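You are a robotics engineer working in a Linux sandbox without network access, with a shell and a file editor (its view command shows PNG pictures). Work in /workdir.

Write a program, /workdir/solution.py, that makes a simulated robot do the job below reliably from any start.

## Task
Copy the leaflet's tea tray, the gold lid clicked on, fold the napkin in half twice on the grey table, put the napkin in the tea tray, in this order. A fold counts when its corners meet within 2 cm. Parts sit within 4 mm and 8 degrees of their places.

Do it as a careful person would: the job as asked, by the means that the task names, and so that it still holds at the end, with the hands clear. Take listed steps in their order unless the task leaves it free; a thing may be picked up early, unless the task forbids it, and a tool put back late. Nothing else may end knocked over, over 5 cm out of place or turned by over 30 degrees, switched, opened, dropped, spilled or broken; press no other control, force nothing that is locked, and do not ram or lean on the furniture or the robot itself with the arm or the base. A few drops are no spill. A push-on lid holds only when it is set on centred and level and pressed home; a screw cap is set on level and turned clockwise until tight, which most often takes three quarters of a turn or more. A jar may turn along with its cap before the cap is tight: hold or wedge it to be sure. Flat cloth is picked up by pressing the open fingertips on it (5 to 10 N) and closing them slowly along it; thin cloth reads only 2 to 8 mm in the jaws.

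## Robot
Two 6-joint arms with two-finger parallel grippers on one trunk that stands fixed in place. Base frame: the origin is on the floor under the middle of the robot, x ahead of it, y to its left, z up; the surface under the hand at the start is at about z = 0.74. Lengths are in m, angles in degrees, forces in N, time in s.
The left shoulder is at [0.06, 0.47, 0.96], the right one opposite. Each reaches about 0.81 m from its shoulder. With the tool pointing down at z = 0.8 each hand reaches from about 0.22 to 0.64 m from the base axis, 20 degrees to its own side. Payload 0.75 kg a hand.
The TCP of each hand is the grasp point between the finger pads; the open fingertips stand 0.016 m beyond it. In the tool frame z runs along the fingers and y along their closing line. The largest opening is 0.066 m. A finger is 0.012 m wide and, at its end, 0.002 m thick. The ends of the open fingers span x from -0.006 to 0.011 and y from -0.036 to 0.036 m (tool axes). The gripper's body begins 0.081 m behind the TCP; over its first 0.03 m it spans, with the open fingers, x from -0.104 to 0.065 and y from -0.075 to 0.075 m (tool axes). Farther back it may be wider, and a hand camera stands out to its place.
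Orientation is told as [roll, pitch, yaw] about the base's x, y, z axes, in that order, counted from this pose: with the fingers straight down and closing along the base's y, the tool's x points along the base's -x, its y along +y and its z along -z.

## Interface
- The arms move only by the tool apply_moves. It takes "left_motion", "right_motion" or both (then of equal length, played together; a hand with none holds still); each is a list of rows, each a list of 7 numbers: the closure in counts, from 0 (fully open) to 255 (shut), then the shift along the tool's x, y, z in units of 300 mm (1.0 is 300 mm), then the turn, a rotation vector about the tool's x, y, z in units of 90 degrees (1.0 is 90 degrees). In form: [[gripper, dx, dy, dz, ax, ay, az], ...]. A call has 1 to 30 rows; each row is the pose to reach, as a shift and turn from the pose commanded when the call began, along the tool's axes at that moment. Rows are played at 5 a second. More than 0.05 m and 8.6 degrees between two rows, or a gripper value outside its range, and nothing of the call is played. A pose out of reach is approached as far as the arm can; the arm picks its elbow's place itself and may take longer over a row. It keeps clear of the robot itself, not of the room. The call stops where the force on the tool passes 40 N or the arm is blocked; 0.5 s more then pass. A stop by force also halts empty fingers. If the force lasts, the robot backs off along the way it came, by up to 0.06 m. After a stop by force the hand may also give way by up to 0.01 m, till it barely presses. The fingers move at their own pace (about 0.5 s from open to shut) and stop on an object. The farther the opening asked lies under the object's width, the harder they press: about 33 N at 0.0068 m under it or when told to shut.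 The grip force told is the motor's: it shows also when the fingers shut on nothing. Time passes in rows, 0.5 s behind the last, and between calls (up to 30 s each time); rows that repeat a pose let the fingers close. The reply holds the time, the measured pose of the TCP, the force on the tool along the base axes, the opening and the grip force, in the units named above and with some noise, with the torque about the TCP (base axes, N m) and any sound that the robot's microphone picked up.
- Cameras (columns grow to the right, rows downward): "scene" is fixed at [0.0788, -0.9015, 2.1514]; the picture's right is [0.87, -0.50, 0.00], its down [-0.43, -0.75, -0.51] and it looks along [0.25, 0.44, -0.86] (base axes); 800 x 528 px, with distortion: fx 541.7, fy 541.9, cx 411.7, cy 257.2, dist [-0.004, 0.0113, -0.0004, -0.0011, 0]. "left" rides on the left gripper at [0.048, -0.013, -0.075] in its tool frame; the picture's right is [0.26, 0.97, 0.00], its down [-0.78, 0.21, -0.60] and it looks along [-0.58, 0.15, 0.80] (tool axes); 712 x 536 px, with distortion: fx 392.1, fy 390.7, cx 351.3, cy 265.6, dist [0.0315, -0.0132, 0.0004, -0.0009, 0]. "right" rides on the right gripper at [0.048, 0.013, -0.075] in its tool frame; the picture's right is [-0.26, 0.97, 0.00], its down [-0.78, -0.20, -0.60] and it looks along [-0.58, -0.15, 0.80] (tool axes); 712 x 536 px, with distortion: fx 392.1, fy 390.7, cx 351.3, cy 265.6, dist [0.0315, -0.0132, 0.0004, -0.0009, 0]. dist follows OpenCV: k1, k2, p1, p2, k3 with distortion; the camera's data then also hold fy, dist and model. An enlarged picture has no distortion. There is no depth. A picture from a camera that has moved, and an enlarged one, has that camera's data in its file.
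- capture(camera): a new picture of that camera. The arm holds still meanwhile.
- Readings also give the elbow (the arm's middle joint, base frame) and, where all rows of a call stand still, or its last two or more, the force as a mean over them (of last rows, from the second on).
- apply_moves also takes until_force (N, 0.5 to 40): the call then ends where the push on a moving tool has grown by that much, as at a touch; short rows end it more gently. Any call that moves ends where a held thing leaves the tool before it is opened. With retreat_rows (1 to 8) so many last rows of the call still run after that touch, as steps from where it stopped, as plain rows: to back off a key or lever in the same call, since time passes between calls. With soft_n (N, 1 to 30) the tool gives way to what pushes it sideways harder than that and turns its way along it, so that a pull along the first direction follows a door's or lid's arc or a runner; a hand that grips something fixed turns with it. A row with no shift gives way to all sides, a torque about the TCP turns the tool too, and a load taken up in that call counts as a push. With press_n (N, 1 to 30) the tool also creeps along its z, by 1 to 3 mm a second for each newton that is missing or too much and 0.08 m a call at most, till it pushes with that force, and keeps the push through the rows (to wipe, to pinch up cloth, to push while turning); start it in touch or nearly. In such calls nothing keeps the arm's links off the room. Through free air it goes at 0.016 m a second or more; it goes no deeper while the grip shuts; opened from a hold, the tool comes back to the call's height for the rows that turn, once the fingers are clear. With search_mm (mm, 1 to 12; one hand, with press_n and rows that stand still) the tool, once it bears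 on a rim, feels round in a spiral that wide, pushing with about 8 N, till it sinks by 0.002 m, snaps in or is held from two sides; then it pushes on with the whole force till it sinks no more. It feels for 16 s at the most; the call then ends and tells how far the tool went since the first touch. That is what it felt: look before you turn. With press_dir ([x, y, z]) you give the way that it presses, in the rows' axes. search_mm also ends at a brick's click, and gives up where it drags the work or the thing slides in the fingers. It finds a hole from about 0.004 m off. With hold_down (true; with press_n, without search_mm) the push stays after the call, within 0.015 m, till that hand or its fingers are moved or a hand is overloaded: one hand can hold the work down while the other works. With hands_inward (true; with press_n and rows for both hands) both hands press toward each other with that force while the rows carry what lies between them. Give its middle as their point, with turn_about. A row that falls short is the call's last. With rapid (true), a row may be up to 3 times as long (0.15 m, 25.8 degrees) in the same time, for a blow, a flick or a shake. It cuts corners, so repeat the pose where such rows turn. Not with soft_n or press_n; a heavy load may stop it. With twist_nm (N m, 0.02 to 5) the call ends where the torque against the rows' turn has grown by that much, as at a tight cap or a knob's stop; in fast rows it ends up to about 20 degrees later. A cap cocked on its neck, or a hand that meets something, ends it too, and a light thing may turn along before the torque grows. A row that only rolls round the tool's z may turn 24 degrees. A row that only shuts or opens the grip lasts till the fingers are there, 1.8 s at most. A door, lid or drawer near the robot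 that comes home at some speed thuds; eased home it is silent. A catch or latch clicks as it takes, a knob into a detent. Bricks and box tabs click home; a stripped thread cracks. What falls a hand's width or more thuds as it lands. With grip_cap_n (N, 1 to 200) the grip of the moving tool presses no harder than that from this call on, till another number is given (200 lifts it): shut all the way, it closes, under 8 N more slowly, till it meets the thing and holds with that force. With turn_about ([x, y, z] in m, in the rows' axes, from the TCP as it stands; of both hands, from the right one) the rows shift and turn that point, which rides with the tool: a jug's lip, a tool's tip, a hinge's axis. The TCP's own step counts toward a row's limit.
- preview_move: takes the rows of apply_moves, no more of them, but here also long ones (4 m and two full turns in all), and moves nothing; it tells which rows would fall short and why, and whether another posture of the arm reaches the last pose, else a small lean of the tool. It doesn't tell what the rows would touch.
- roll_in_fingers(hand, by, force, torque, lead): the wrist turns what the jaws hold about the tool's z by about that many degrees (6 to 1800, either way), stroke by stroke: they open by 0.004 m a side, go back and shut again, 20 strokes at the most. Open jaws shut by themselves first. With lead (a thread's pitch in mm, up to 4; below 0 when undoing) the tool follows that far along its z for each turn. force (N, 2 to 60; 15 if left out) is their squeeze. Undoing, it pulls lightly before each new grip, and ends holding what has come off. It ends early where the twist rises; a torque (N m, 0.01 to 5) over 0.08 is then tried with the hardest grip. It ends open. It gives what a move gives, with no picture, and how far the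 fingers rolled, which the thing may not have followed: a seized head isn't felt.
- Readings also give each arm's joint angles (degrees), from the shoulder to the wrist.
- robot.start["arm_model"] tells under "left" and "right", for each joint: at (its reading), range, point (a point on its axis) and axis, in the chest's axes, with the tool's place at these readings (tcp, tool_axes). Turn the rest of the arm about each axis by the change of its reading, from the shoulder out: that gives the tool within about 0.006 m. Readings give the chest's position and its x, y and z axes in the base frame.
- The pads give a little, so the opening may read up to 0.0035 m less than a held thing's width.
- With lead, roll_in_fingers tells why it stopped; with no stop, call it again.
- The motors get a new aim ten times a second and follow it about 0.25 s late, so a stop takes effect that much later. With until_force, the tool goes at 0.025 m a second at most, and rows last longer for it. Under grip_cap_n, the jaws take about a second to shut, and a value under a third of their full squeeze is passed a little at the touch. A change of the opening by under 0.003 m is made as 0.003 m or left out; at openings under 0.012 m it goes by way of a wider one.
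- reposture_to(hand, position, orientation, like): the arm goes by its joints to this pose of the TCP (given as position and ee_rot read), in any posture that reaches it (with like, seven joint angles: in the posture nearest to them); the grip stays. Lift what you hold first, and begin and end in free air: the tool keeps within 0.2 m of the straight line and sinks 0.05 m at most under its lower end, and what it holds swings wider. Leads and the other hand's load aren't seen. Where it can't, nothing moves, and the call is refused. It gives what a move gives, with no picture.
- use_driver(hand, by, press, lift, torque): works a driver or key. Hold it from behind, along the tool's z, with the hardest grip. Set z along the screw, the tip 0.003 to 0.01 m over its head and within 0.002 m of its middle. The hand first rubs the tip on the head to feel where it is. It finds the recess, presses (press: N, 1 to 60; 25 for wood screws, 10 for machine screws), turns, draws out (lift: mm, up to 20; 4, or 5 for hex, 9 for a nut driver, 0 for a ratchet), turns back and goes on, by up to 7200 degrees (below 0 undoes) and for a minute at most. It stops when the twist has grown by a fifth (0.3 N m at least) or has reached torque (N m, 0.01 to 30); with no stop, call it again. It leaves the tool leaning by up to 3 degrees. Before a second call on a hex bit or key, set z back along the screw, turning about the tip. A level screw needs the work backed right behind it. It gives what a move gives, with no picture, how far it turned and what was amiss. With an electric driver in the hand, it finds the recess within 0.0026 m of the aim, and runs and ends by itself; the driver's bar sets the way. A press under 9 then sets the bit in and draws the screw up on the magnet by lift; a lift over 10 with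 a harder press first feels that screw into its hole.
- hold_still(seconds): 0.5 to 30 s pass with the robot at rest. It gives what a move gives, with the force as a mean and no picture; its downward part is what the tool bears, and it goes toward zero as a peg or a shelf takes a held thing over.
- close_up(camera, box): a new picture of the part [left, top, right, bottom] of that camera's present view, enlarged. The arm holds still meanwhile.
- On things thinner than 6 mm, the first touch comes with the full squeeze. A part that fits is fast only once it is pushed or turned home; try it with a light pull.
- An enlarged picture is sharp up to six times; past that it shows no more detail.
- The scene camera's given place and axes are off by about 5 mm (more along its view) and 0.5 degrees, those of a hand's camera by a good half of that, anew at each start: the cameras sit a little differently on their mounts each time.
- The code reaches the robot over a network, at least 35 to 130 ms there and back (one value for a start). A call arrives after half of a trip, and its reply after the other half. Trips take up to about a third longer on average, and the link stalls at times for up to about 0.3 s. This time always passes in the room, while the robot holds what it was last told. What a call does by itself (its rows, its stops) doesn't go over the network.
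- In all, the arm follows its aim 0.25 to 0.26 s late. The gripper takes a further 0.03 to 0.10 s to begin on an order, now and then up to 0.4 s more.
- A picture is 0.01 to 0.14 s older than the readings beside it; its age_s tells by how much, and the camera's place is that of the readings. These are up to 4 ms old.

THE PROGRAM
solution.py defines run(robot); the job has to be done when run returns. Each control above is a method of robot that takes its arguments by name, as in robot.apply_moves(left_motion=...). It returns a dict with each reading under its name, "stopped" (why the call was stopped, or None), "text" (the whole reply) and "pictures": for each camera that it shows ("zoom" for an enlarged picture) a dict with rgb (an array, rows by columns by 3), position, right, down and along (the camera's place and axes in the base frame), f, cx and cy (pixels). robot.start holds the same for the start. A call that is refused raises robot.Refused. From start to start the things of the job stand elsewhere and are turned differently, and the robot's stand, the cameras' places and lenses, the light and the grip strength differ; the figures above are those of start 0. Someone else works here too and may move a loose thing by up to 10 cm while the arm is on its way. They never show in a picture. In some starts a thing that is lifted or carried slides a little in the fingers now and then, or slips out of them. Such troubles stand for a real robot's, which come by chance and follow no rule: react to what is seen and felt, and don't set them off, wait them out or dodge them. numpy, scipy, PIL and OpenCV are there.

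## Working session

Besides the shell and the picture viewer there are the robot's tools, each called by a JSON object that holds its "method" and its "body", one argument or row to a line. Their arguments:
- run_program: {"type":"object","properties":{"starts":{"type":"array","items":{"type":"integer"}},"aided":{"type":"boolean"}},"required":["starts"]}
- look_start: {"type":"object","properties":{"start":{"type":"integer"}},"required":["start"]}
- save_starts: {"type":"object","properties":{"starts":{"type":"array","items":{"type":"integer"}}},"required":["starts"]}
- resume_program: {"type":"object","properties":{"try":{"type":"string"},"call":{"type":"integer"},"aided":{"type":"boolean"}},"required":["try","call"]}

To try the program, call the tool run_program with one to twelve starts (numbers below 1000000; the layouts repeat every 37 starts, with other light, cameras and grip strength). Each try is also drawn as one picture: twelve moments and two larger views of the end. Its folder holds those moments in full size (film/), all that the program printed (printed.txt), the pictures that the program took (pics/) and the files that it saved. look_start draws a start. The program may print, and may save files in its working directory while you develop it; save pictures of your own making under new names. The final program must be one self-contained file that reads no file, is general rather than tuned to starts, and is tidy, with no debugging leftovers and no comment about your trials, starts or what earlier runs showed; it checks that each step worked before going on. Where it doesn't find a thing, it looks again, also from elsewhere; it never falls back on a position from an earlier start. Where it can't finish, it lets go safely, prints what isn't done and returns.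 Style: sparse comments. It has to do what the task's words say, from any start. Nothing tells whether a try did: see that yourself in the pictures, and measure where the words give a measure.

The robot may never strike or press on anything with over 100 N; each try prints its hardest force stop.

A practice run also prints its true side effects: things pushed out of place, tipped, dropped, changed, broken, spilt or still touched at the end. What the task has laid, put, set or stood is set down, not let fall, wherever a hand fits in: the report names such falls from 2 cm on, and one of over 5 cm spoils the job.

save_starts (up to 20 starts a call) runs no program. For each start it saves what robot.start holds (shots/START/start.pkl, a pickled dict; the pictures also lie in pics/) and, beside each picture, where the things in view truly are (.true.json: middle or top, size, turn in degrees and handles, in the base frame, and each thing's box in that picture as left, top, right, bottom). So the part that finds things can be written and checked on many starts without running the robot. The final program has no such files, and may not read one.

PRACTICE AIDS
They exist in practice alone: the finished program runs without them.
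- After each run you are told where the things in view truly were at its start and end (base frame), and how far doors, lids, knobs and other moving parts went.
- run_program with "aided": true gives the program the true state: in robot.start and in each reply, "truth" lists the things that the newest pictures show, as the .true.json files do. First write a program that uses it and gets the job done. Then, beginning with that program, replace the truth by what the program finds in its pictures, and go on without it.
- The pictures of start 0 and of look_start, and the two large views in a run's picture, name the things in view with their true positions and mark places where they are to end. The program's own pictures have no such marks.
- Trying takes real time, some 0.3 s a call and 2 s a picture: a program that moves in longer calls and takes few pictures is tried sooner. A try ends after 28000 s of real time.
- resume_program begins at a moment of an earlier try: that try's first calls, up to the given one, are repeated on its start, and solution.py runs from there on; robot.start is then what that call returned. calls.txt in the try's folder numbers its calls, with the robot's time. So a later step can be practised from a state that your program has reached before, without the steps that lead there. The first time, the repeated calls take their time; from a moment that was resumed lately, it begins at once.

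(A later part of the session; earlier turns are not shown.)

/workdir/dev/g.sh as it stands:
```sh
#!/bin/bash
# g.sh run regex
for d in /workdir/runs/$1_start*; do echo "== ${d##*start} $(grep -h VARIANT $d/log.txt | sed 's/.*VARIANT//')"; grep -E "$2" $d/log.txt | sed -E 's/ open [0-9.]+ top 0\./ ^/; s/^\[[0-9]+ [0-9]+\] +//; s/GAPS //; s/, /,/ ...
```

{"method": "run_program", "body": {
  "starts": [12,49,86,123,160,197,234,271,308,345,382,419],
  "aided": true
}}

```text
start 12: the program ran to its end; ended at 197 s after 108 calls; force stops 1, the hardest at 43 N; side effects: none; picture: runs/042_start12/film.png
truly, at the start (base frame, m): small tea cup middle [0.302, 0.528, 0.767], turned -171.0 degrees; small tea cup middle [0.642, 0.343, 0.767], turned 64.0 degrees; honey pot middle [0.728, 0.306, 0.777], turned -121.0 degrees; honey pot lid middle [0.284, 0.393, 0.754], turned 155.0 degrees; tea caddy middle [0.428, 0.483, 0.773], turned 168.0 degrees; tea strainer middle [0.464, 0.576, 0.754], turned -94.0 degrees; caddy lid middle [0.5, 0.399, 0.748], turned -68.0 degrees; napkin middle [0.458, 0.088, 0.74], its own corners [[0.283, 0.267, 0.741], [0.283, -0.077, 0.741], [0.624, -0.084, 0.741], [0.625, 0.26, 0.741]], 100% lying open; grey table top [0.585, 0.06, 0.74], turned -90.0 degrees; tea tray top [0.396, -0.285, 0.746], turned -90.0 degrees; tea tray middle [0.44, -0.285, 0.749], turned -90.0 degrees
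truly, at the end (base frame, m): small tea cup middle [0.302, 0.528, 0.767], turned -171.0 degrees; small tea cup middle [0.642, 0.343, 0.767], turned 64.0 degrees; honey pot middle [0.728, 0.306, 0.777], turned -121.0 degrees; honey pot lid middle [0.284, 0.393, 0.754], turned 155.0 degrees; tea caddy middle [0.428, 0.483, 0.773], turned 168.0 degrees; tea strainer middle [0.464, 0.576, 0.754], turned -94.0 degrees; caddy lid middle [0.5, 0.399, 0.748], turned -68.0 degrees; napkin middle [0.382, 0.136, 0.751], its own corners [[0.3, 0.197, 0.741], [0.327, 0.146, 0.741], [0.328, 0.163, 0.741], [0.319, 0.195, 0.741]], 18% lying open; grey table top [0.585, 0.06, 0.74], turned -90.0 degrees; tea tray top [0.396, -0.285, 0.746], turned -90.0 degrees; tea tray middle [0.44, -0.285, 0.749], turned -90.0 degrees; tea tray leaflet middle [0.783, -0.22, 0.873], turned -79.0 degrees

start 49: the program ran to its end; ended at 203 s after 103 calls; force stops 1, the hardest at 43 N; side effects: none; picture: runs/042_start49/film.png
truly, at the start (base frame, m): small tea cup middle [0.302, 0.528, 0.767], turned -171.0 degrees; small tea cup middle [0.642, 0.343, 0.767], turned 64.0 degrees; honey pot middle [0.728, 0.306, 0.777], turned -121.0 degrees; honey pot lid middle [0.284, 0.393, 0.754], turned 155.0 degrees; tea caddy middle [0.428, 0.483, 0.773], turned 168.0 degrees; tea strainer middle [0.464, 0.576, 0.754], turned -94.0 degrees; caddy lid middle [0.5, 0.399, 0.748], turned -68.0 degrees; napkin middle [0.458, 0.088, 0.74], its own corners [[0.283, 0.267, 0.741], [0.283, -0.077, 0.741], [0.624, -0.084, 0.741], [0.625, 0.26, 0.741]], 100% lying open; grey table top [0.585, 0.06, 0.74], turned -90.0 degrees; tea tray top [0.396, -0.285, 0.746], turned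 -90.0 degrees; tea tray middle [0.44, -0.285, 0.749], turned -90.0 degrees
truly, at the end (base frame, m): small tea cup middle [0.302, 0.528, 0.767], turned -171.0 degrees; small tea cup middle [0.642, 0.343, 0.767], turned 64.0 degrees; honey pot middle [0.728, 0.306, 0.777], turned -121.0 degrees; honey pot lid middle [0.284, 0.393, 0.754], turned 155.0 degrees; tea caddy middle [0.428, 0.483, 0.773], turned 168.0 degrees; tea strainer middle [0.464, 0.576, 0.754], turned -94.0 degrees; caddy lid middle [0.5, 0.399, 0.748], turned -68.0 degrees; napkin middle [0.425, -0.245, 0.758], its own corners [[0.353, -0.143, 0.75], [0.389, -0.299, 0.747], [0.463, -0.123, 0.766], [0.431, -0.122, 0.754]], 29% lying open; grey table top [0.585, 0.06, 0.74], turned -90.0 degrees; tea tray middle [0.44, -0.285, 0.749], turned -90.0 degrees; tea tray leaflet middle [0.783, -0.22, 0.873], turned -79.0 degrees

start 86: the program ran to its end; ended at 126 s after 62 calls; force stops 0; side effects: tea napkin is still touched; picture: runs/042_start86/film.png
truly, at the start (base frame, m): small tea cup middle [0.302, 0.528, 0.767], turned -171.0 degrees; small tea cup middle [0.642, 0.343, 0.767], turned 64.0 degrees; honey pot middle [0.728, 0.306, 0.777], turned -121.0 degrees; honey pot lid middle [0.284, 0.393, 0.754], turned 155.0 degrees; tea caddy middle [0.428, 0.484, 0.773], turned 168.0 degrees; tea strainer middle [0.464, 0.576, 0.754], turned -94.0 degrees; caddy lid middle [0.5, 0.4, 0.748], turned -68.0 degrees; napkin middle [0.458, 0.088, 0.74], its own corners [[0.283, 0.267, 0.741], [0.283, -0.076, 0.741], [0.624, -0.083, 0.741], [0.624, 0.26, 0.741]], 100% lying open; grey table top [0.585, 0.06, 0.74], turned -90.0 degrees; tea tray top [0.397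, -0.285, 0.746], turned -90.0 degrees; tea tray middle [0.44, -0.285, 0.749], turned -90.0 degrees
truly, at the end (base frame, m): small tea cup middle [0.302, 0.528, 0.767], turned -171.0 degrees; small tea cup middle [0.642, 0.343, 0.767], turned 64.0 degrees; honey pot middle [0.728, 0.306, 0.777], turned -121.0 degrees; honey pot lid middle [0.284, 0.393, 0.754], turned 155.0 degrees; tea caddy middle [0.428, 0.484, 0.773], turned 168.0 degrees; tea strainer middle [0.464, 0.576, 0.754], turned -94.0 degrees; caddy lid middle [0.5, 0.4, 0.748], turned -68.0 degrees; napkin middle [0.382, 0.075, 0.856], its own corners [[0.303, 0.094, 0.768], [0.309, 0.039, 0.779], [0.312, 0.044, 0.768], [0.306, 0.09, 0.77]], 12% lying open; tea tray middle [0.44, -0.285, 0.749], turned -90.0 degrees
^^^^^^^^^^^^^^^^^^^^^^^^^^^^^^^^^^^^^^^^^^^^^^^^^^^^^^^^^^^^^^^^^^^^^^^^^^^^^^^^^^^^^^^^^^^^^^^^
  File "solution.py", line 707, in send
    reply = arm.note(arm.robot.apply_moves(**rows, **options))
                     ~~~~~~~~~~~~~~~~~~~~~^^^^^^^^^^^^^^^^^^^
  File "solution.py", line 1517, in f
    r=getattr(s.r,name)(**kw); s.add(name,kw,r)
    return self._answer()
           ~~~~~~~~~~~~^^
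Refused: row 1 steps farther than a row can; nothing moved

start 123: the program ran to its end; ended at 204 s after 112 calls; force stops 1, the hardest at 44 N; side effects: none; picture: runs/042_start123/film.png
truly, at the start (base frame, m): small tea cup middle [0.302, 0.528, 0.767], turned -171.0 degrees; small tea cup middle [0.642, 0.343, 0.767], turned 64.0 degrees; honey pot middle [0.728, 0.306, 0.777], turned -121.0 degrees; honey pot lid middle [0.284, 0.393, 0.754], turned 155.0 degrees; tea caddy middle [0.428, 0.483, 0.773], turned 168.0 degrees; tea strainer middle [0.464, 0.576, 0.754], turned -94.0 degrees; caddy lid middle [0.5, 0.399, 0.748], turned -68.0 degrees; napkin middle [0.458, 0.088, 0.74], its own corners [[0.283, 0.267, 0.741], [0.283, -0.077, 0.741], [0.624, -0.084, 0.741], [0.625, 0.26, 0.741]], 100% lying open; grey table top [0.585, 0.06, 0.74], turned -90.0 degrees; tea tray top [0.396, -0.285, 0.746], turned -90.0 degrees; tea tray middle [0.44, -0.285, 0.749], turned -90.0 degrees
truly, at the end (base frame, m): small tea cup middle [0.302, 0.528, 0.767], turned -171.0 degrees; small tea cup middle [0.642, 0.343, 0.767], turned 64.0 degrees; honey pot middle [0.728, 0.306, 0.777], turned -121.0 degrees; honey pot lid middle [0.284, 0.393, 0.754], turned 155.0 degrees; tea caddy middle [0.428, 0.483, 0.773], turned 168.0 degrees; tea strainer middle [0.464, 0.576, 0.754], turned -94.0 degrees; caddy lid middle [0.5, 0.399, 0.748], turned -68.0 degrees; napkin middle [0.4, 0.146, 0.755], its own corners [[0.303, 0.173, 0.751], [0.315, 0.14, 0.741], [0.316, 0.166, 0.741], [0.324, 0.174, 0.743]], 17% lying open; grey table top [0.585, 0.06, 0.74], turned -90.0 degrees; tea tray top [0.396, -0.285, 0.746], turned -90.0 degrees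; tea tray middle [0.44, -0.285, 0.749], turned -90.0 degrees; tea tray leaflet middle [0.783, -0.22, 0.873], turned -79.0 degrees

start 160: the program ran to its end; ended at 201 s after 114 calls; force stops 1, the hardest at 42 N; side effects: none; picture: runs/042_start160/film.png
truly, at the start (base frame, m): small tea cup middle [0.302, 0.528, 0.767], turned -171.0 degrees; small tea cup middle [0.642, 0.343, 0.767], turned 64.0 degrees; honey pot middle [0.728, 0.306, 0.777], turned -121.0 degrees; honey pot lid middle [0.284, 0.393, 0.754], turned 155.0 degrees; tea caddy middle [0.428, 0.484, 0.773], turned 168.0 degrees; tea strainer middle [0.464, 0.576, 0.754], turned -94.0 degrees; caddy lid middle [0.5, 0.4, 0.748], turned -68.0 degrees; napkin middle [0.458, 0.088, 0.74], its own corners [[0.283, 0.267, 0.741], [0.283, -0.076, 0.741], [0.624, -0.083, 0.741], [0.624, 0.26, 0.741]], 100% lying open; grey table top [0.585, 0.06, 0.74], turned -90.0 degrees; tea tray top [0.397, -0.285, 0.746], turned -90.0 degrees; tea tray middle [0.44, -0.285, 0.749], turned -90.0 degrees
truly, at the end (base frame, m): small tea cup middle [0.302, 0.528, 0.767], turned -171.0 degrees; small tea cup middle [0.642, 0.343, 0.767], turned 64.0 degrees; honey pot middle [0.728, 0.306, 0.777], turned -121.0 degrees; honey pot lid middle [0.284, 0.393, 0.754], turned 155.0 degrees; tea caddy middle [0.428, 0.484, 0.773], turned 168.0 degrees; tea strainer middle [0.464, 0.576, 0.754], turned -94.0 degrees; caddy lid middle [0.5, 0.4, 0.748], turned -68.0 degrees; napkin middle [0.403, -0.277, 0.753], its own corners [[0.315, -0.182, 0.75], [0.319, -0.245, 0.75], [0.333, -0.193, 0.747], [0.326, -0.179, 0.747]], 28% lying open; grey table top [0.585, 0.06, 0.74],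 turned -90.0 degrees; tea tray top [0.397, -0.285, 0.746], turned -90.0 degrees; tea tray middle [0.44, -0.285, 0.749], turned -90.0 degrees; tea tray leaflet middle [0.783, -0.22, 0.873], turned -79.0 degrees

start 197: the program ran to its end; ended at 135 s after 69 calls; force stops 0; side effects: tea napkin is still touched; picture: runs/042_start197/film.png
truly, at the start (base frame, m): small tea cup middle [0.302, 0.528, 0.767], turned -171.0 degrees; small tea cup middle [0.642, 0.343, 0.767], turned 64.0 degrees; honey pot middle [0.728, 0.306, 0.777], turned -121.0 degrees; honey pot lid middle [0.284, 0.393, 0.754], turned 155.0 degrees; tea caddy middle [0.428, 0.484, 0.773], turned 168.0 degrees; tea strainer middle [0.464, 0.576, 0.754], turned -94.0 degrees; caddy lid middle [0.5, 0.4, 0.748], turned -68.0 degrees; napkin middle [0.458, 0.088, 0.74], its own corners [[0.283, 0.267, 0.741], [0.283, -0.076, 0.741], [0.624, -0.083, 0.741], [0.624, 0.26, 0.741]], 100% lying open; grey table top [0.585, 0.06, 0.74], turned -90.0 degrees; tea tray top [0.397, -0.285, 0.746], turned -90.0 degrees; tea tray middle [0.44, -0.285, 0.749], turned -90.0 degrees
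truly, at the end (base frame, m): small tea cup middle [0.302, 0.528, 0.767], turned -171.0 degrees; small tea cup middle [0.642, 0.343, 0.767], turned 64.0 degrees; honey pot middle [0.728, 0.306, 0.777], turned -121.0 degrees; honey pot lid middle [0.284, 0.393, 0.754], turned 155.0 degrees; napkin middle [0.415, 0.081, 0.84], its own corners [[0.291, 0.088, 0.774], [0.299, 0.089, 0.791], [0.486, 0.02, 0.741], [0.437, 0.133, 0.741]], 13% lying open; grey table top [0.585, 0.06, 0.74], turned -90.0 degrees; tea tray top [0.397, -0.285, 0.746], turned -90.0 degrees; tea tray middle [0.44, -0.285, 0.749], turned -90.0 degrees
^^^^^^^^^^^^^^^^^^^^^^^^^^^^^^^^^^^^^^^^^^^^^^^^^^^^^^^^^^^^^^^^^^^^^^^^^^^^^^^^^^^^^^^^^^^^^^^^
  File "solution.py", line 707, in send
    reply = arm.note(arm.robot.apply_moves(**rows, **options))
                     ~~~~~~~~~~~~~~~~~~~~~^^^^^^^^^^^^^^^^^^^
  File "solution.py", line 1517, in f
    r=getattr(s.r,name)(**kw); s.add(name,kw,r)
    return self._answer()
           ~~~~~~~~~~~~^^
Refused: row 1 steps farther than a row can; nothing moved

start 234: the program ran to its end; ended at 194 s after 114 calls; force stops 1, the hardest at 44 N; side effects: none; picture: runs/042_start234/film.png
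truly, at the start (base frame, m): small tea cup middle [0.302, 0.528, 0.767], turned -171.0 degrees; small tea cup middle [0.642, 0.343, 0.767], turned 64.0 degrees; honey pot middle [0.728, 0.306, 0.777], turned -121.0 degrees; honey pot lid middle [0.284, 0.393, 0.754], turned 155.0 degrees; tea caddy middle [0.428, 0.483, 0.773], turned 168.0 degrees; tea strainer middle [0.464, 0.576, 0.754], turned -94.0 degrees; caddy lid middle [0.5, 0.399, 0.748], turned -68.0 degrees; napkin middle [0.458, 0.088, 0.74], its own corners [[0.283, 0.267, 0.741], [0.283, -0.077, 0.741], [0.624, -0.084, 0.741], [0.625, 0.26, 0.741]], 100% lying open; grey table top [0.585, 0.06, 0.74], turned -90.0 degrees; tea tray top [0.396, -0.285, 0.746], turned -90.0 degrees; tea tray middle [0.44, -0.285, 0.749], turned -90.0 degrees
truly, at the end (base frame, m): small tea cup middle [0.302, 0.528, 0.767], turned -171.0 degrees; small tea cup middle [0.642, 0.343, 0.767], turned 64.0 degrees; honey pot middle [0.728, 0.306, 0.777], turned -121.0 degrees; honey pot lid middle [0.284, 0.393, 0.754], turned 155.0 degrees; tea caddy middle [0.428, 0.483, 0.773], turned 168.0 degrees; caddy lid middle [0.5, 0.399, 0.748], turned -68.0 degrees; napkin middle [0.403, 0.157, 0.764], its own corners [[0.32, 0.197, 0.741], [0.341, 0.153, 0.741], [0.345, 0.16, 0.74], [0.332, 0.196, 0.741]], 17% lying open; grey table top [0.585, 0.06, 0.74], turned -90.0 degrees; tea tray top [0.396, -0.285, 0.746], turned -90.0 degrees; tea tray middle [0.44, -0.285, 0.749], turned -90.0 degrees; tea tray leaflet middle [0.783, -0.22, 0.873], turned -79.0 degrees

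start 271: the program ran to its end; ended at 231 s after 128 calls; force stops 1, the hardest at 42 N; side effects: none; picture: runs/042_start271/film.png
truly, at the start (base frame, m): small tea cup middle [0.302, 0.528, 0.767], turned -171.0 degrees; small tea cup middle [0.642, 0.343, 0.767], turned 64.0 degrees; honey pot middle [0.728, 0.306, 0.777], turned -121.0 degrees; honey pot lid middle [0.284, 0.393, 0.754], turned 155.0 degrees; tea caddy middle [0.428, 0.483, 0.773], turned 168.0 degrees; tea strainer middle [0.464, 0.576, 0.754], turned -94.0 degrees; caddy lid middle [0.5, 0.399, 0.748], turned -68.0 degrees; napkin middle [0.458, 0.088, 0.74], its own corners [[0.283, 0.267, 0.741], [0.283, -0.077, 0.741], [0.624, -0.084, 0.741], [0.625, 0.26, 0.741]], 100% lying open; grey table top [0.585, 0.06, 0.74], turned -90.0 degrees; tea tray top [0.396, -0.285, 0.746], turned -90.0 degrees; tea tray middle [0.44, -0.285, 0.749], turned -90.0 degrees
truly, at the end (base frame, m): small tea cup middle [0.302, 0.528, 0.767], turned -171.0 degrees; small tea cup middle [0.642, 0.343, 0.767], turned 64.0 degrees; honey pot middle [0.728, 0.306, 0.777], turned -121.0 degrees; honey pot lid middle [0.284, 0.393, 0.754], turned 155.0 degrees; tea caddy middle [0.428, 0.483, 0.773], turned 168.0 degrees; tea strainer middle [0.464, 0.576, 0.754], turned -94.0 degrees; caddy lid middle [0.5, 0.399, 0.748], turned -68.0 degrees; napkin middle [0.393, 0.154, 0.754], its own corners [[0.298, 0.178, 0.741], [0.316, 0.156, 0.741], [0.321, 0.161, 0.741], [0.345, 0.171, 0.74]], 16% lying open; grey table top [0.585, 0.06, 0.74], turned -90.0 degrees; tea tray top [0.396, -0.285, 0.746], turned -90.0 degrees; tea tray middle [0.44, -0.285, 0.749], turned -90.0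 degrees; tea tray leaflet middle [0.783, -0.22, 0.873], turned -79.0 degrees

start 308: the program ran to its end; ended at 150 s after 75 calls; force stops 0; side effects: tea napkin is still touched; picture: runs/042_start308/film.png
truly, at the start (base frame, m): small tea cup middle [0.302, 0.528, 0.767], turned -171.0 degrees; small tea cup middle [0.642, 0.343, 0.767], turned 64.0 degrees; honey pot middle [0.728, 0.306, 0.777], turned -121.0 degrees; tea caddy middle [0.428, 0.483, 0.773], turned 168.0 degrees; tea strainer middle [0.464, 0.576, 0.754], turned -94.0 degrees; caddy lid middle [0.5, 0.399, 0.748], turned -68.0 degrees; napkin middle [0.458, 0.088, 0.74], its own corners [[0.283, 0.267, 0.741], [0.283, -0.077, 0.741], [0.624, -0.084, 0.741], [0.625, 0.26, 0.741]], 100% lying open; grey table top [0.585, 0.06, 0.74], turned -90.0 degrees; tea tray top [0.396, -0.285, 0.746], turned -90.0 degrees
truly, at the end (base frame, m): small tea cup middle [0.302, 0.528, 0.767], turned -171.0 degrees; small tea cup middle [0.642, 0.343, 0.767], turned 64.0 degrees; honey pot middle [0.728, 0.306, 0.777], turned -121.0 degrees; tea strainer middle [0.464, 0.576, 0.754], turned -94.0 degrees; napkin middle [0.387, 0.078, 0.859], its own corners [[0.299, 0.106, 0.778], [0.313, 0.05, 0.786], [0.317, 0.061, 0.768], [0.314, 0.097, 0.768]], 11% lying open; grey table top [0.585, 0.06, 0.74], turned -90.0 degrees; tea tray top [0.396, -0.285, 0.746], turned -90.0 degrees; tea tray middle [0.44, -0.285, 0.749], turned -90.0 degrees
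^^^^^^^^^^^^^^^^^^^^^^^^^^^^^^^^^^^^^^^^^^^^^^^^^^^^^^^^^^^^^^^^^^^^^^^^^^^^^^^^^^^^^^^^^^^^^^^^
  File "solution.py", line 707, in send
    reply = arm.note(arm.robot.apply_moves(**rows, **options))
                     ~~~~~~~~~~~~~~~~~~~~~^^^^^^^^^^^^^^^^^^^
  File "solution.py", line 1517, in f
    r=getattr(s.r,name)(**kw); s.add(name,kw,r)
    return self._answer()
           ~~~~~~~~~~~~^^
Refused: row 1 steps farther than a row can; nothing moved

start 345: the program ran to its end; ended at 243 s after 137 calls; force stops 1, the hardest at 45 N; side effects: none; picture: runs/042_start345/film.png
truly, at the start (base frame, m): small tea cup middle [0.302, 0.528, 0.767], turned -171.0 degrees; small tea cup middle [0.642, 0.343, 0.767], turned 64.0 degrees; honey pot middle [0.728, 0.306, 0.777], turned -121.0 degrees; honey pot lid middle [0.284, 0.393, 0.754], turned 155.0 degrees; tea caddy middle [0.428, 0.483, 0.773], turned 168.0 degrees; tea strainer middle [0.464, 0.576, 0.754], turned -94.0 degrees; caddy lid middle [0.5, 0.399, 0.748], turned -68.0 degrees; napkin middle [0.458, 0.088, 0.74], its own corners [[0.283, 0.267, 0.741], [0.283, -0.077, 0.741], [0.624, -0.084, 0.741], [0.625, 0.26, 0.741]], 100% lying open; grey table top [0.585, 0.06, 0.74], turned -90.0 degrees; tea tray top [0.396, -0.285, 0.746], turned -90.0 degrees
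truly, at the end (base frame, m): small tea cup middle [0.302, 0.528, 0.767], turned -171.0 degrees; small tea cup middle [0.642, 0.343, 0.767], turned 64.0 degrees; honey pot middle [0.728, 0.306, 0.777], turned -121.0 degrees; honey pot lid middle [0.284, 0.393, 0.754], turned 155.0 degrees; tea caddy middle [0.428, 0.483, 0.773], turned 168.0 degrees; tea strainer middle [0.464, 0.576, 0.754], turned -94.0 degrees; caddy lid middle [0.5, 0.399, 0.748], turned -68.0 degrees; napkin middle [0.405, -0.279, 0.751], its own corners [[0.307, -0.206, 0.747], [0.342, -0.205, 0.747], [0.349, -0.176, 0.747], [0.365, -0.181, 0.748]], 29% lying open; grey table top [0.585, 0.06, 0.74], turned -90.0 degrees; tea tray top [0.396, -0.285, 0.746], turned -90.0 degrees; tea tray middle [0.44, -0.285, 0.749], turned -90.0 degrees; tea tray leaflet middle [0.783, -0.22, 0.873], turned -79.0 degrees

start 382: the program ran to its end; ended at 144 s after 84 calls; force stops 0; side effects: tea napkin is still touched; picture: runs/042_start382/film.png
truly, at the start (base frame, m): small tea cup middle [0.302, 0.528, 0.767], turned -171.0 degrees; small tea cup middle [0.642, 0.343, 0.767], turned 64.0 degrees; honey pot middle [0.728, 0.306, 0.777], turned -121.0 degrees; honey pot lid middle [0.284, 0.393, 0.754], turned 155.0 degrees; tea caddy middle [0.428, 0.483, 0.773], turned 168.0 degrees; tea strainer middle [0.464, 0.576, 0.754], turned -94.0 degrees; caddy lid middle [0.5, 0.399, 0.748], turned -68.0 degrees; napkin middle [0.458, 0.088, 0.74], its own corners [[0.283, 0.267, 0.741], [0.283, -0.077, 0.741], [0.624, -0.084, 0.741], [0.625, 0.26, 0.741]], 100% lying open; grey table top [0.585, 0.06, 0.74], turned -90.0 degrees; tea tray top [0.396, -0.285, 0.746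], turned -90.0 degrees; tea tray middle [0.44, -0.285, 0.749], turned -90.0 degrees
truly, at the end (base frame, m): small tea cup middle [0.302, 0.528, 0.767], turned -171.0 degrees; small tea cup middle [0.642, 0.343, 0.767], turned 64.0 degrees; honey pot middle [0.728, 0.306, 0.777], turned -121.0 degrees; tea strainer middle [0.464, 0.576, 0.754], turned -94.0 degrees; napkin middle [0.421, 0.077, 0.836], its own corners [[0.315, 0.091, 0.755], [0.304, 0.079, 0.783], [0.479, 0.019, 0.741], [0.442, 0.127, 0.741]], 12% lying open; grey table top [0.585, 0.06, 0.74], turned -90.0 degrees; tea tray top [0.396, -0.285, 0.746], turned -90.0 degrees; tea tray middle [0.44, -0.285, 0.749], turned -90.0 degrees
^^^^^^^^^^^^^^^^^^^^^^^^^^^^^^^^^^^^^^^^^^^^^^^^^^^^^^^^^^^^^^^^^^^^^^^^^^^^^^^^^^^^^^^^^^^^^^^^
  File "solution.py", line 707, in send
    reply = arm.note(arm.robot.apply_moves(**rows, **options))
                     ~~~~~~~~~~~~~~~~~~~~~^^^^^^^^^^^^^^^^^^^
  File "solution.py", line 1517, in f
    r=getattr(s.r,name)(**kw); s.add(name,kw,r)
    return self._answer()
           ~~~~~~~~~~~~^^
Refused: row 1 steps farther than a row can; nothing moved

start 419: the program ran to its end; ended at 151 s after 82 calls; force stops 0; side effects: tea napkin is still touched; picture: runs/042_start419/film.png
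truly, at the start (base frame, m): small tea cup middle [0.302, 0.528, 0.767], turned -171.0 degrees; small tea cup middle [0.642, 0.343, 0.767], turned 64.0 degrees; honey pot middle [0.728, 0.306, 0.777], turned -121.0 degrees; honey pot lid middle [0.284, 0.393, 0.754], turned 155.0 degrees; tea caddy middle [0.428, 0.483, 0.773], turned 168.0 degrees; tea strainer middle [0.464, 0.576, 0.754], turned -94.0 degrees; caddy lid middle [0.5, 0.399, 0.748], turned -68.0 degrees; napkin middle [0.458, 0.088, 0.74], its own corners [[0.283, 0.267, 0.741], [0.283, -0.077, 0.741], [0.624, -0.084, 0.741], [0.625, 0.26, 0.741]], 100% lying open; grey table top [0.585, 0.06, 0.74], turned -90.0 degrees; tea tray top [0.396, -0.285, 0.746], turned -90.0 degrees; tea tray middle [0.44, -0.285, 0.749], turned -90.0 degrees
truly, at the end (base frame, m): small tea cup middle [0.302, 0.528, 0.767], turned -171.0 degrees; small tea cup middle [0.642, 0.343, 0.767], turned 64.0 degrees; honey pot middle [0.728, 0.306, 0.777], turned -121.0 degrees; tea caddy middle [0.428, 0.483, 0.773], turned 168.0 degrees; tea strainer middle [0.464, 0.576, 0.754], turned -94.0 degrees; caddy lid middle [0.5, 0.399, 0.748], turned -68.0 degrees; napkin middle [0.417, 0.086, 0.839], its own corners [[0.332, 0.091, 0.753], [0.301, 0.086, 0.791], [0.483, 0.025, 0.741], [0.4, 0.139, 0.741]], 15% lying open; grey table top [0.585, 0.06, 0.74], turned -90.0 degrees; tea tray top [0.396, -0.285, 0.746], turned -90.0 degrees; tea tray middle [0.44, -0.285, 0.749], turned -90.0 degrees
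^^^^^^^^^^^^^^^^^^^^^^^^^^^^^^^^^^^^^^^^^^^^^^^^^^^^^^^^^^^^^^^^^^^^^^^^^^^^^^^^^^^^^^^^^^^^^^^^
  File "solution.py", line 707, in send
    reply = arm.note(arm.robot.apply_moves(**rows, **options))
                     ~~~~~~~~~~~~~~~~~~~~~^^^^^^^^^^^^^^^^^^^
  File "solution.py", line 1517, in f
    r=getattr(s.r,name)(**kw); s.add(name,kw,r)
    return self._answer()
           ~~~~~~~~~~~~^^
Refused: row 1 steps farther than a row can; nothing moved
```

```bash
cd /workdir; cat runs/042_start12/log.txt | cut -c1-220 | tail -32; echo; cat runs/042_start86/log.txt | cut -c1-260 | tail -12; echo; cat runs/042_start197/log.txt | cut -c1-260 | tail -12
```

```text
[53 112]   inset 8.6 10.6 yaw 3
[53 112]   pressed [[1.6, -1.3], [0.4, 3.2]]
[54 114]    call 54 STOPPED stopped in row 5 (left hand): the held thing left the tool; the commanded pose is now the measured one
[57 123] 2 pinched GAPS [[8, -3, 0], [0, -1, -1], [-13, -304, 1], [-21, -302, 0]] open 0.45 top 0.766
[57 123]   open [0.0067, 0.0043] [[2.3, -2.0], [2.4, 1.5]]
[64 130] 2 hang0 GAPS [[14, -8, -5], [7, 32, -6], [23, -42, 3], [16, -2, 2]] open 0.09 top 0.947
[64 130]   open [0.0017, 0.002] 0
[65 132]    call 65 SHORT left hand out of reach, approached as far as the arm can: row 5 (row 5: the arm would meet the other arm; short by 0.008 m and 3.0 degrees)
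[66 134]    call 66 SHORT left hand out of reach, approached as far as the arm can: row 2 (row 2: the arm would meet the other arm; short by 0.011 m and 2.0 degrees)
[68 134] 2 laid GAPS [[17, -18, -4], [2, 22, 0], [26, -61, -3], [11, -21, 1]] open 0.12 top 0.896
[68 134]   tilts 44 8
[70 136]    call 70 SHORT left hand out of reach, approached as far as the arm can: row 1 (row 1: the arm would meet the other arm; short by 0.012 m and 1.0 degrees)
[77 150] FOLD 2 GAPS [[19, -3, 0], [1, 17, 0], [26, -53, 0], [8, -33, 0]] open 0.18 top 0.789
[77 150] SPREAD 59
[86 166]    call 86 SHORT right hand out of reach, approached as far as the arm can: row 3 (row 3: joint 2 at its end (1 is at the shoulder); short by 0.005 m and 0.0 degrees)
[87 167]    call 87 SHORT right hand out of reach, approached as far as the arm can: row 2 (row 2: joint 2 at its end (1 is at the shoulder); short by 0.011 m and 1.0 degrees)
[88 168]    call 88 SHORT right hand out of reach, approached as far as the arm can: row 1 (row 1: joint 2 at its end (1 is at the shoulder); short by 0.005 m and 0.0 degrees)
[89 169]    call 89 SHORT right hand out of reach, approached as far as the arm can: row 2 (row 2: joint 2 at its end (1 is at the shoulder); short by 0.011 m and 1.0 degrees)
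[90 170]    call 90 SHORT right hand out of reach, approached as far as the arm can: row 1 (row 1: joint 2 at its end (1 is at the shoulder); short by 0.005 m and 0.0 degrees)
[91 171]    call 91 SHORT right hand out of reach, approached as far as the arm can: row 2 (row 2: joint 2 at its end (1 is at the shoulder); short by 0.011 m and 1.0 degrees)
[92 172]    call 92 SHORT right hand out of reach, approached as far as the arm can: row 1 (row 1: joint 2 at its end (1 is at the shoulder); short by 0.004 m and 0.0 degrees)
[93 173]    call 93 SHORT right hand out of reach, approached as far as the arm can: row 2 (row 2: joint 2 at its end (1 is at the shoulder); short by 0.011 m and 1.0 degrees)
[94 174]    call 94 SHORT right hand out of reach, approached as far as the arm can: row 1 (row 1: joint 2 at its end (1 is at the shoulder); short by 0.005 m and 0.0 degrees)
[95 175]    call 95 STOPPED stopped in row 3 (right hand): the force on the tool passed its limit at 43 N (the readings are from after the stop); the commanded pose is now the measured one
[95 175]    call 95 SHORT right hand out of reach, approached as far as the arm can: row 2 (row 2: joint 2 at its end (1 is at the shoulder); short by 0.011 m and 1.0 degrees)
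[95 175] PINCH 3 0.0371 inner moved [-0.9 -4.2]
[96 175] 3 pinched GAPS [[19, -3, 0], [1, 17, -1], [27, -51, 0], [9, -31, -1]] open 0.17 top 0.788
[100 179] 3 lifted GAPS [[19, -2, 0], [1, 17, 0], [27, -51, 0], [9, -32, 0]] open 0.18 top 0.787
[102 184] 3 drawn GAPS [[19, -2, 0], [1, 17, 0], [27, -51, 0], [9, -32, 0]] open 0.18 top 0.787
[104 191] 3 laid GAPS [[19, -2, 0], [1, 17, 0], [27, -51, 0], [9, -32, 0]] open 0.18 top 0.787
[108 197] END GAPS [[19, -2, 0], [1, 17, 0], [27, -51, 0], [9, -32, 0]] open 0.18 top 0.787
[108 197] SPREAD END 57

  File "solution.py", line 707, in send
    reply = arm.note(arm.robot.apply_moves(**rows, **options))
                     ~~~~~~~~~~~~~~~~~~~~~^^^^^^^^^^^^^^^^^^^
  File "solution.py", line 1517, in f
    r=getattr(s.r,name)(**kw); s.add(name,kw,r)
    return self._answer()
           ~~~~~~~~~~~~^^
Refused: row 1 steps farther than a row can; nothing moved


  File "solution.py", line 707, in send
    reply = arm.note(arm.robot.apply_moves(**rows, **options))
                     ~~~~~~~~~~~~~~~~~~~~~^^^^^^^^^^^^^^^^^^^
  File "solution.py", line 1517, in f
    r=getattr(s.r,name)(**kw); s.add(name,kw,r)
    return self._answer()
           ~~~~~~~~~~~~^^
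Refused: row 1 steps farther than a row can; nothing moved
```

```bash
cd /workdir; dev/g.sh 042 "FOLD 1|inset|2 first|2 L up|2 pinched|  open|2 hang0|STOP|stop" 150
```

```text
== 12  ('A', 11, 0, 0)
FOLD 1 [[8,-6,0],[5,-6,0],[-16,-343,0],[-19,-343,0]] ^755
inset 8.6 10.6 yaw 3
call 54 STOPPED stopped in row 5 (left hand): the held thing left the tool; the commanded pose is now the measured one
2 pinched [[8,-3,0],[0,-1,-1],[-13,-304,1],[-21,-302,0]] ^766
open [0.0067,0.0043] [[2.3,-2],[2.4,1.5]]
2 hang0 [[14,-8,-5],[7,32,-6],[23,-42,3],[16,-2,2]] ^947
open [0.0017,0.002] 0
call 95 STOPPED stopped in row 3 (right hand): the force on the tool passed its limit at 43 N (the readings are from after the stop); the commanded po
== 123  ('B', 12, 0, 15)
FOLD 1 [[4,-9,-1],[8,-8,0],[-8,-344,-1],[-4,-343,0]] ^755
2 L up [[2,-6,-1],[7,-9,-1],[3,-337,0],[8,-340,0]] ^769
inset 4.2 7.8 yaw 3
2 pinched [[5,-6,0],[6,-6,0],[-1,-302,0],[0,-302,0]] ^773
open [0.0018,0.0077] [[-3,-2.2],[1.3,1.6]]
2 hang0 [[15,-2,-3],[12,5,-21],[4,-12,16],[1,-5,-2]] ^946
open [0.0018,0.0035] 0
call 99 STOPPED stopped in row 3 (right hand): the force on the tool passed its limit at 44 N (the readings are from after the stop); the commanded po
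== 160  ('B', 16, 0, 30)
FOLD 1 [[3,-8,-1],[7,-8,0],[-7,-344,-1],[-3,-344,0]] ^755
2 L up [[-5,-5,0],[8,-8,0],[-15,-308,0],[-2,-311,0]] ^794
inset -7.4 -0.4 yaw 3
2 pinched [[-6,-8,0],[7,-6,0],[-9,-294,0],[4,-292,0]] ^796
open [0.0018,0.0068] [[-3.2,-0.1],[-0.5,-0.3]]
2 hang0 [[0,-9,9],[5,3,-1],[0,-15,6],[5,-3,-4]] ^953
open [0.0018,0.0018] 0
call 101 STOPPED stopped in row 3 (right hand): the force on the tool passed its limit at 42 N (the readings are from after the stop); the commanded p
== 197  ('B', 22, 0, 30)
FOLD 1 [[3,-7,-1],[6,-8,0],[-10,-343,-1],[-7,-344,0]] ^755
2 L up [[2,-6,-1],[6,-12,-1],[-3,-333,0],[1,-339,0]] ^782
inset 17 18.6 yaw 3
2 pinched [[9,-1,0],[9,-18,0],[-5,-285,0],[-5,-302,0]] ^784
open [0.0015,0.0109] [[-5.8,1.6],[2.3,2.4]]
2 hang0 [[141,50,-28],[178,-69,-48],[3,-10,20],[40,-129,0]] ^944
open [0.0015,0.0105] 0
    send({arm: arm.aims_for([arm.drawn_in(tips - ax @ PINCH,ax) for tips,ax in (stop[arm] for stop in stops)]) for arm in self.arms},rapid=True)
== 234  ('C', 4, 12, 0)
FOLD 1 [[8,-5,0],[7,-6,0],[-18,-343,0],[-19,-344,0]] ^756
inset 4.2 5 yaw 3
2 first [[8,-4,0],[2,-3,0],[-23,-302,0],[-29,-301,0]] ^775
2 pinched [[7,-4,0],[1,-2,0],[-14,-306,0],[-20,-304,0]] ^772
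open [0.0067,0.0019] [[3.4,-0.7],[-0.9,3.6]]
2 hang0 [[10,-3,-4],[9,7,-5],[18,-45,1],[17,-35,0]] ^949
open [0.0019,0.0019] 0
call 99 STOPPED stopped in row 3 (right hand): the force on the tool passed its limit at 44 N (the readings are from after the stop); the commanded po
== 271  ('C', 4, 16, 0)
FOLD 1 [[5,-8,0],[9,-7,0],[-9,-344,0],[-5,-343,0]] ^756
inset 4.2 7 yaw 3
inset 0.2 0.2 yaw 5.4
inset 5 5.4 yaw 5.4
call 67 STOPPED stopped in row 8 (left hand): the held thing left the tool; the commanded pose is now the measured one
2 first [[5,-3,-1],[7,-7,0],[-13,-298,-1],[-11,-302,0]] ^782
2 pinched [[10,6,0],[13,-19,0],[-6,-275,0],[-3,-300,0]] ^782
open [0.0076,0.0059] [[0.3,-2.3],[-1,3.6]]
2 hang0 [[25,-11,-17],[15,2,-22],[4,-27,6],[-6,-14,1]] ^945
open [0.0017,0.0022] 0
call 114 STOPPED stopped in row 2 (right hand): the force on the tool passed its limit at 42 N (the readings are from after the stop); the commanded p
== 308  ('C', 4, 22, 0)
FOLD 1 [[6,-7,0],[5,-6,0],[-12,-344,0],[-13,-343,0]] ^754
inset 4.2 5.4 yaw 3
call 55 STOPPED stopped in row 7 (left hand): the held thing left the tool; the commanded pose is now the measured one
2 first [[4,-5,0],[2,0,-1],[-13,-307,1],[-15,-302,0]] ^779
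2 pinched [[6,-2,0],[3,-3,0],[-10,-306,0],[-13,-307,0]] ^779
open [0.0018,0.0043] [[0.2,-2.7],[-0.3,4]]
2 hang0 [[15,-16,-11],[4,8,-18],[15,-62,10],[4,-38,3]] ^949
open [0.0018,0.0043] 0
    send({arm: arm.aims_for([arm.drawn_in(tips - ax @ PINCH,ax) for tips,ax in (stop[arm] for stop in stops)]) for arm in self.arms},rapid=True)
== 345  ('D', 4, 9, 0)
FOLD 1 [[4,-7,-1],[4,-8,0],[-9,-343,-1],[-9,-344,0]] ^755
inset 0.2 -0.2 yaw 3
inset 5.8 6.2 yaw 2.7
inset 3.8 4.2 yaw 3
call 83 STOPPED stopped in row 7 (left hand): the held thing left the tool; the commanded pose is now the measured one
2 pinched [[9,-1,0],[2,-3,0],[-16,-301,0],[-23,-303,0]] ^768
open [0.0068,0.0051] [[0.3,-2.4],[2.4,4.6]]
2 hang0 [[33,-2,-17],[6,26,-16],[21,-68,5],[-6,-40,6]] ^948
open [0.0018,0.002] 0
call 115 STOPPED stopped in row 9 (right hand): the held thing left the tool; the commanded pose is now the measured one
call 124 STOPPED stopped in row 3 (right hand): the force on the tool passed its limit at 45 N (the readings are from after the stop); the commanded p
== 382  ('D', 4, 13, 0)
FOLD 1 [[3,-6,-1],[5,-8,0],[-13,-342,-1],[-11,-344,0]] ^755
inset 0.2 1 yaw 3
inset 5.4 7.8 yaw 3.7
inset 0.2 -0.8 yaw 5.8
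2 pinched [[11,5,0],[9,-20,0],[-29,-301,0],[-31,-326,0]] ^773
open [0.0067,0.0022] [[0.5,-0.8],[3.5,1.9]]
2 hang0 [[128,46,-15],[170,-63,-44],[-12,-12,29],[30,-121,0]] ^943
open [0.0017,0.0017] 0
    send({arm: arm.aims_for([arm.drawn_in(tips - ax @ PINCH,ax) for tips,ax in (stop[arm] for stop in stops)]) for arm in self.arms},rapid=True)
== 419  ('D', 4, 18, 0)
FOLD 1 [[0,-8,0],[3,-8,-1],[-11,-343,1],[-8,-343,0]] ^755
inset 0.2 1.2 yaw 3
inset 6.2 6.2 yaw 3.9
inset 3.8 5 yaw 3.9
2 pinched [[2,-3,-1],[13,-35,0],[-35,-295,-1],[-24,-327,0]] ^777
open [0.009,0.0018] [[1.6,-1.6],[4.7,2.1]]
2 hang0 [[60,63,-13],[168,-51,-51],[-27,0,38],[81,-114,0]] ^943
open [0.0017,0.0018] 0
    send({arm: arm.aims_for([arm.drawn_in(tips - ax @ PINCH,ax) for tips,ax in (stop[arm] for stop in stops)]) for arm in self.arms},rapid=True)
== 49  ('A', 15, 0, 0)
FOLD 1 [[2,-8,-1],[6,-7,0],[-11,-344,-1],[-7,-343,0]] ^754
inset 15 15.4 yaw 3
2 pinched [[4,-3,0],[6,-8,0],[-16,-300,0],[-14,-305,0]] ^766
open [0.0077,0.0055] [[-0,-0.8],[3,0]]
2 hang0 [[16,-4,-7],[6,7,-8],[30,-29,3],[20,-18,2]] ^948
open [0.0018,0.0022] 0
call 89 STOPPED stopped in row 2 (right hand): the force on the tool passed its limit at 43 N (the readings are from after the stop); the commanded po
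== 86  ('A', 20, 0, 0)
FOLD 1 [[4,-7,0],[8,-6,0],[-11,-344,0],[-7,-343,0]] ^755
inset None None yaw 3
2 pinched [[7,-2,0],[6,-11,-1],[-10,-292,1],[-11,-301,0]] ^774
open [0.0065,0.0031] [[1.1,-1.2],[3.2,2.3]]
2 hang0 [[2,-5,2],[1,16,-12],[8,-56,9],[7,-35,-5]] ^944
open [0.0017,0.0031] 0
call 61 STOPPED stopped in row 3 (left hand): the arm was blocked (arm near the other arm); the commanded pose is now the measured one
    send({arm: arm.aims_for([arm.drawn_in(tips - ax @ PINCH,ax) for tips,ax in (stop[arm] for stop in stops)]) for arm in self.arms},rapid=True)
```

```bash
cd /workdir; cat dev/m4.py; grep -h "SHORT" runs/042_start*/log.txt | grep -v "joint 2" | cut -c1-170 | head -40; grep -h SHORT runs/041_start*/log.txt runs/040_start*/log.txt| cut -c1-170 | head
```

```text
exec(open('/workdir/dev/lab.py').read()); exec(open('/workdir/dev/mock.py').read()); exec(open('/workdir/dev/util.py').read())
for f in ('c_arm','d_job','e_cloth'): exec(compile(open(f'/workdir/src/{f}.py').read(),f,'exec'))
exec(compile(open('/workdir/dev/%s.py'%sys.argv[2]).read(),sys.argv[2],'exec'))
import os
if 'K' in os.environ: KK=int(os.environ['K'])
m=Mock(int(sys.argv[1])); t0=time.time()
def LOG(*a): print('[%d %.0f]'%(m.n,m.t),*a)
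def zoom_at(*a): pass
def nap(*a): pass
def own(r): return None
def gaps(r,tag): LOG(tag,[(a.tips()*1000).round().tolist() for a in r.bench.arms],[round(float(np.degrees(np.arcsin(a.pose()[1][0,2])))) for a in r.bench.arms])
_grip=m.grip
def grip(h,g): _grip(h,g); m.op[h]=max(m.op[h],.002)
m.grip=grip
def rect(c,hx,hy): m.nap=np.c_[np.array(c)+box_corners([-hx,-hy],[hx,hy]),[.741]*4]
def wrap(name,after):
    f=getattr(Napkin,name)
    def g(s,*a,**k): r=f(s,*a,**k); after(*a); return r
    setattr(Napkin,name,g)
wrap('spin',lambda c,d,g,a,*k:rect(g,.1715 if k[0]>.08 else .086,.086))
_pe=Napkin.pinch_end
def pe(s,*a):
    global orange
    o=orange; orange=lambda v,c:-np.ones(c.shape[:-1]) if c.shape[:2]==(5,5) else o(v,c)
    try: return _pe(s,*a)
    finally: orange=o
Napkin.pinch_end=pe
_di=Arm.drawn_in
def di(s,p,ax):
    q=_di(s,p,ax)
    if norm(q[0]-p)>.002: print('DRAWN IN',s.side,m.n,(p*1000).round(),round(norm(q[0]-p)*1000))
    return q
Arm.drawn_in=di
def _box(x,y,z,d=.008): return np.stack(np.meshgrid(*[np.linspace(a,b,2+int((b-a)/d)) for a,b in(x,y,z)]),-1).reshape(-1,3)
_body=np.vstack([_box((-.028,.028),(-.075,.075),(-.111,-.075)),_box((-.104,-.02),(-.022,.022),(-.16,-.1)),_box((.03,.065),(-.025,.025),(-.09,-.06)),_box((-.03,.03),(-.035,.035),(-.21,-.11))])
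from scipy.spatial import cKDTree
_go=m.go; low=[1,0]
def go2(h,pose):
    _go(h,pose); P=[]
    for k in('left','right'):
        t=m.tool(k); P.append(t[0]+np.vstack([_body,hand_points(m.op[k])[:108]])@t[1].T)
    d=cKDTree(P[0]).query(P[1])[0].min() if norm(P[0].mean(0)-P[1].mean(0))<.35 else 1
    if d<.02 and (m.n!=low[1] or d<low[0]-.003): print('HANDGAP',m.n,round(d*1000)); low[:]=d,m.n
    if np.degrees(m.q[h][4])<14: print('Q5',h,m.n,np.degrees(m.q[h]).round())
m.go=go2
main(m)
print('real',time.time()-t0,'sim',m.t,'calls',m.n)
[65 132]    call 65 SHORT left hand out of reach, approached as far as the arm can: row 5 (row 5: the arm would meet the other arm; short by 0.008 m and 3.0 degrees)
[66 134]    call 66 SHORT left hand out of reach, approached as far as the arm can: row 2 (row 2: the arm would meet the other arm; short by 0.011 m and 2.0 degrees)
[70 136]    call 70 SHORT left hand out of reach, approached as far as the arm can: row 1 (row 1: the arm would meet the other arm; short by 0.012 m and 1.0 degrees)
[69 137]    call 69 SHORT right hand out of reach, approached as far as the arm can: row 3 (row 3: the arm would meet the other arm; short by 0.005 m and 2.0 degrees)
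[70 138]    call 70 SHORT left hand out of reach, approached as far as the arm can: row 2 (row 2: the arm would meet the other arm; short by 0.034 m and 5.0 degrees)
[74 140]    call 74 SHORT left hand out of reach, approached as far as the arm can: row 1 (row 1: the arm would meet the other arm; short by 0.008 m and 1.0 degrees)
[71 138]    call 71 SHORT left hand out of reach, approached as far as the arm can: row 2 (row 2: the arm would meet the other arm; short by 0.007 m and 2.0 degrees)
[72 139]    call 72 SHORT left hand out of reach, approached as far as the arm can: row 2 (row 2: the arm would meet the other arm; short by 0.03 m and 4.0 degrees)
[76 141]    call 76 SHORT left hand out of reach, approached as far as the arm can: row 1 (row 1: the arm would meet the other arm; short by 0.009 m and 1.0 degrees)
[76 141]    call 76 SHORT right hand out of reach, approached as far as the arm can: row 1 (row 1: the arm would meet the other arm; short by 0.009 m and 0.0 degrees)
[68 135]    call 68 SHORT left hand out of reach, approached as far as the arm can: row 2 (row 2: the arm would meet the other arm; short by 0.012 m and 4.0 degrees)
[71 127]    call 71 SHORT left hand out of reach, approached as far as the arm can: row 4 (row 4: the arm would meet the other arm; short by 0.012 m and 3.0 degrees)
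[72 128]    call 72 SHORT left hand out of reach, approached as far as the arm can: row 2 (row 2: the arm would meet the other arm; short by 0.03 m and 5.0 degrees)
[76 130]    call 76 SHORT left hand out of reach, approached as far as the arm can: row 1 (row 1: the arm would meet the other arm; short by 0.011 m and 1.0 degrees)
[86 166]    call 86 SHORT left hand out of reach, approached as far as the arm can: row 3 (row 3: the arm would meet the other arm; short by 0.008 m and 2.0 degrees)
[87 167]    call 87 SHORT left hand out of reach, approached as far as the arm can: row 2 (row 2: the arm would meet the other arm; short by 0.043 m and 7.0 degrees)
[91 169]    call 91 SHORT left hand out of reach, approached as far as the arm can: row 1 (row 1: the arm would meet the other arm; short by 0.007 m and 0.0 degrees)
[74 150]    call 74 SHORT left hand out of reach, approached as far as the arm can: row 1 (row 1: the arm would meet the other arm; short by 0.003 m and 1.0 degrees)
[94 177]    call 94 SHORT left hand out of reach, approached as far as the arm can: row 2 (row 2: the arm would meet the other arm; short by 0.008 m and 2.0 degrees)
[95 178]    call 95 SHORT left hand out of reach, approached as far as the arm can: row 2 (row 2: the arm would meet the other arm; short by 0.024 m and 4.0 degrees)
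[99 180]    call 99 SHORT left hand out of reach, approached as far as the arm can: row 1 (row 1: the arm would meet the other arm; short by 0.006 m and 0.0 degrees)
[83 144]    call 83 SHORT left hand out of reach, approached as far as the arm can: row 1 (row 1: the arm would meet the other arm; short by 0.004 m and 1.0 degrees)
[81 151]    call 81 SHORT left hand out of reach, approached as far as the arm can: row 2 (row 2: the arm would meet the other arm; short by 0.011 m and 4.0 degrees)
[61 125]    call 61 SHORT left hand out of reach, approached as far as the arm can: row 2 (row 2: the arm would meet the other arm; short by 0.005 m and 2.0 degrees)
[62 126]    call 62 SHORT left hand out of reach, approached as far as the arm can: row 2 (row 2: the arm would meet the other arm; short by 0.031 m and 4.0 degrees)
[66 129]    call 66 SHORT left hand out of reach, approached as far as the arm can: row 1 (row 1: the arm would meet the other arm; short by 0.008 m and 1.0 degrees)
[64 129]    call 64 SHORT left hand out of reach, approached as far as the arm can: row 13 (row 13: the arm would meet the other arm; short by 0.004 m and 1.0 degrees)
[77 134]    call 77 SHORT left hand out of reach, approached as far as the arm can: row 12 (row 12: the arm would meet the other arm; short by 0.004 m and 1.0 degrees)
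[61 130]    call 61 SHORT left hand out of reach, approached as far as the arm can: row 13 (row 13: the arm would meet the other arm; short by 0.013 m and 4.0 degrees)
[69 149]    call 69 SHORT left hand out of reach, approached as far as the arm can: row 13 (row 13: the arm would meet the other arm; short by 0.012 m and 3.0 degrees)
[62 128]    call 62 SHORT left hand out of reach, approached as far as the arm can: row 13 (row 13: the arm would meet the other arm; short by 0.012 m and 4.0 degrees)
[67 134]    call 67 SHORT left hand out of reach, approached as far as the arm can: row 11 (row 11: the arm would meet the other arm; short by 0.004 m and 1.0 degrees)
```

```bash
cd /workdir; cat dev/pt.py; cat dev/lab.py | head -60; python dev/pt.py dev/n083.jpg 4 480 - 042 12,49,86,123,160,234,271,308 "2 pinched" 1 r
```

```text
import sys,pickle,re,subprocess
# pt.py out cols width crop RUN starts "from-tag" count [cams]: the pictures from the log line with that tag on
out,cols,w,crop,run,starts,tag,count=sys.argv[1:9]; cams=sys.argv[9] if len(sys.argv)>9 else 'lrz'; spec=[]
for s in starts.split(','):
    n=[int(l[1:].split()[0]) for l in open(f'/workdir/runs/{run}_start{s}/log.txt') if re.search(tag,l)]
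    if not n: continue
    L=pickle.load(open(f'/workdir/runs/{run}_start{s}/log.pkl','rb'))
    ns=[d['n'] for name,kw,d,l in L if name in('capture','close_up') and d.get('n',0)>=n[0] and any(c[0] in cams for c in d['pictures'])][:int(count)]
    spec.append(f'{run}_{s}:'+','.join(map(str,ns)))
subprocess.run(['python','/workdir/dev/pk.py',out,cols,w,crop]+spec)
import pickle,json,glob,time,sys
import numpy as np, cv2
np.set_printoptions(precision=2,suppress=True,linewidth=200)
def LOG(*a): print(*a)
for f in sorted(glob.glob('/workdir/src/[a-e]_*.py')): exec(compile(open(f).read(),f,'exec'))
NAMES={'small tea cup':CUP,'honey pot':POT,'honey pot lid':POT_LID,'tea caddy':CADDY,'caddy lid':GOLD_LID,'tea strainer':STRAINER}
def load(run):
    L=pickle.load(open(run+'/log.pkl','rb'))
    for e in L:
        for p in (e[2].get('pictures') or {}).values():
            if isinstance(p['rgb'],bytes): p['rgb']=cv2.imdecode(np.frombuffer(p['rgb'],np.uint8),1)
    return L
def true_things(s):
    T={}
    for c in ('scene','right','left'):
        for t in json.load(open(f'/workdir/shots/{s%37}/pics/000_{c}.true.json'))['things']:
            T[(t['name'],tuple(t.get('centre',[0])) if 'cup' in t['name'] else 0)]=t
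    return list(T.values())
def draw(v,pts,im=None,col=(0,0,255)):
    if im is None: im=np.ascontiguousarray(v.rgb[:,:,::-1].astype(np.uint8))
    for u in v.project(pts): cv2.circle(im,(int(u[0]*8),int(u[1]*8)),8,col,-1,cv2.LINE_AA,3)
    return im
def sheet(ims,name,cols=3,w=600):
    ims=[cv2.resize(i,(w,int(w*ims[0].shape[0]/ims[0].shape[1])),interpolation=cv2.INTER_AREA) for i in ims]
    while len(ims)%cols: ims.append(ims[0]*0)
    cv2.imwrite(name,np.vstack([np.hstack(ims[i:i+cols]) for i in range(0,len(ims),cols)]),[1,88])
class FA:
    def __init__(s,side,entry):
        s.side=side; s.bias,s.camera,s.grey,_=entry[2]['arms'][side]; s.readings=entry[3]; s.greys=[]; s.held=None
    read=Arm.read; joints=Arm.joints; pose=Arm.pose; tips=Arm.tips
def view_at(L,n):
    e=[e for e in L if e[0]=='capture' and e[2]['n']==n][0]; side=e[1]['camera']; return View(e[2]['pictures'][side],FA(side,e))
def call_of(run,tag):
    import re
    return [int(l[1:].split()[0]) for l in open(run+'/log.txt') if re.search(tag,l)]
8
```

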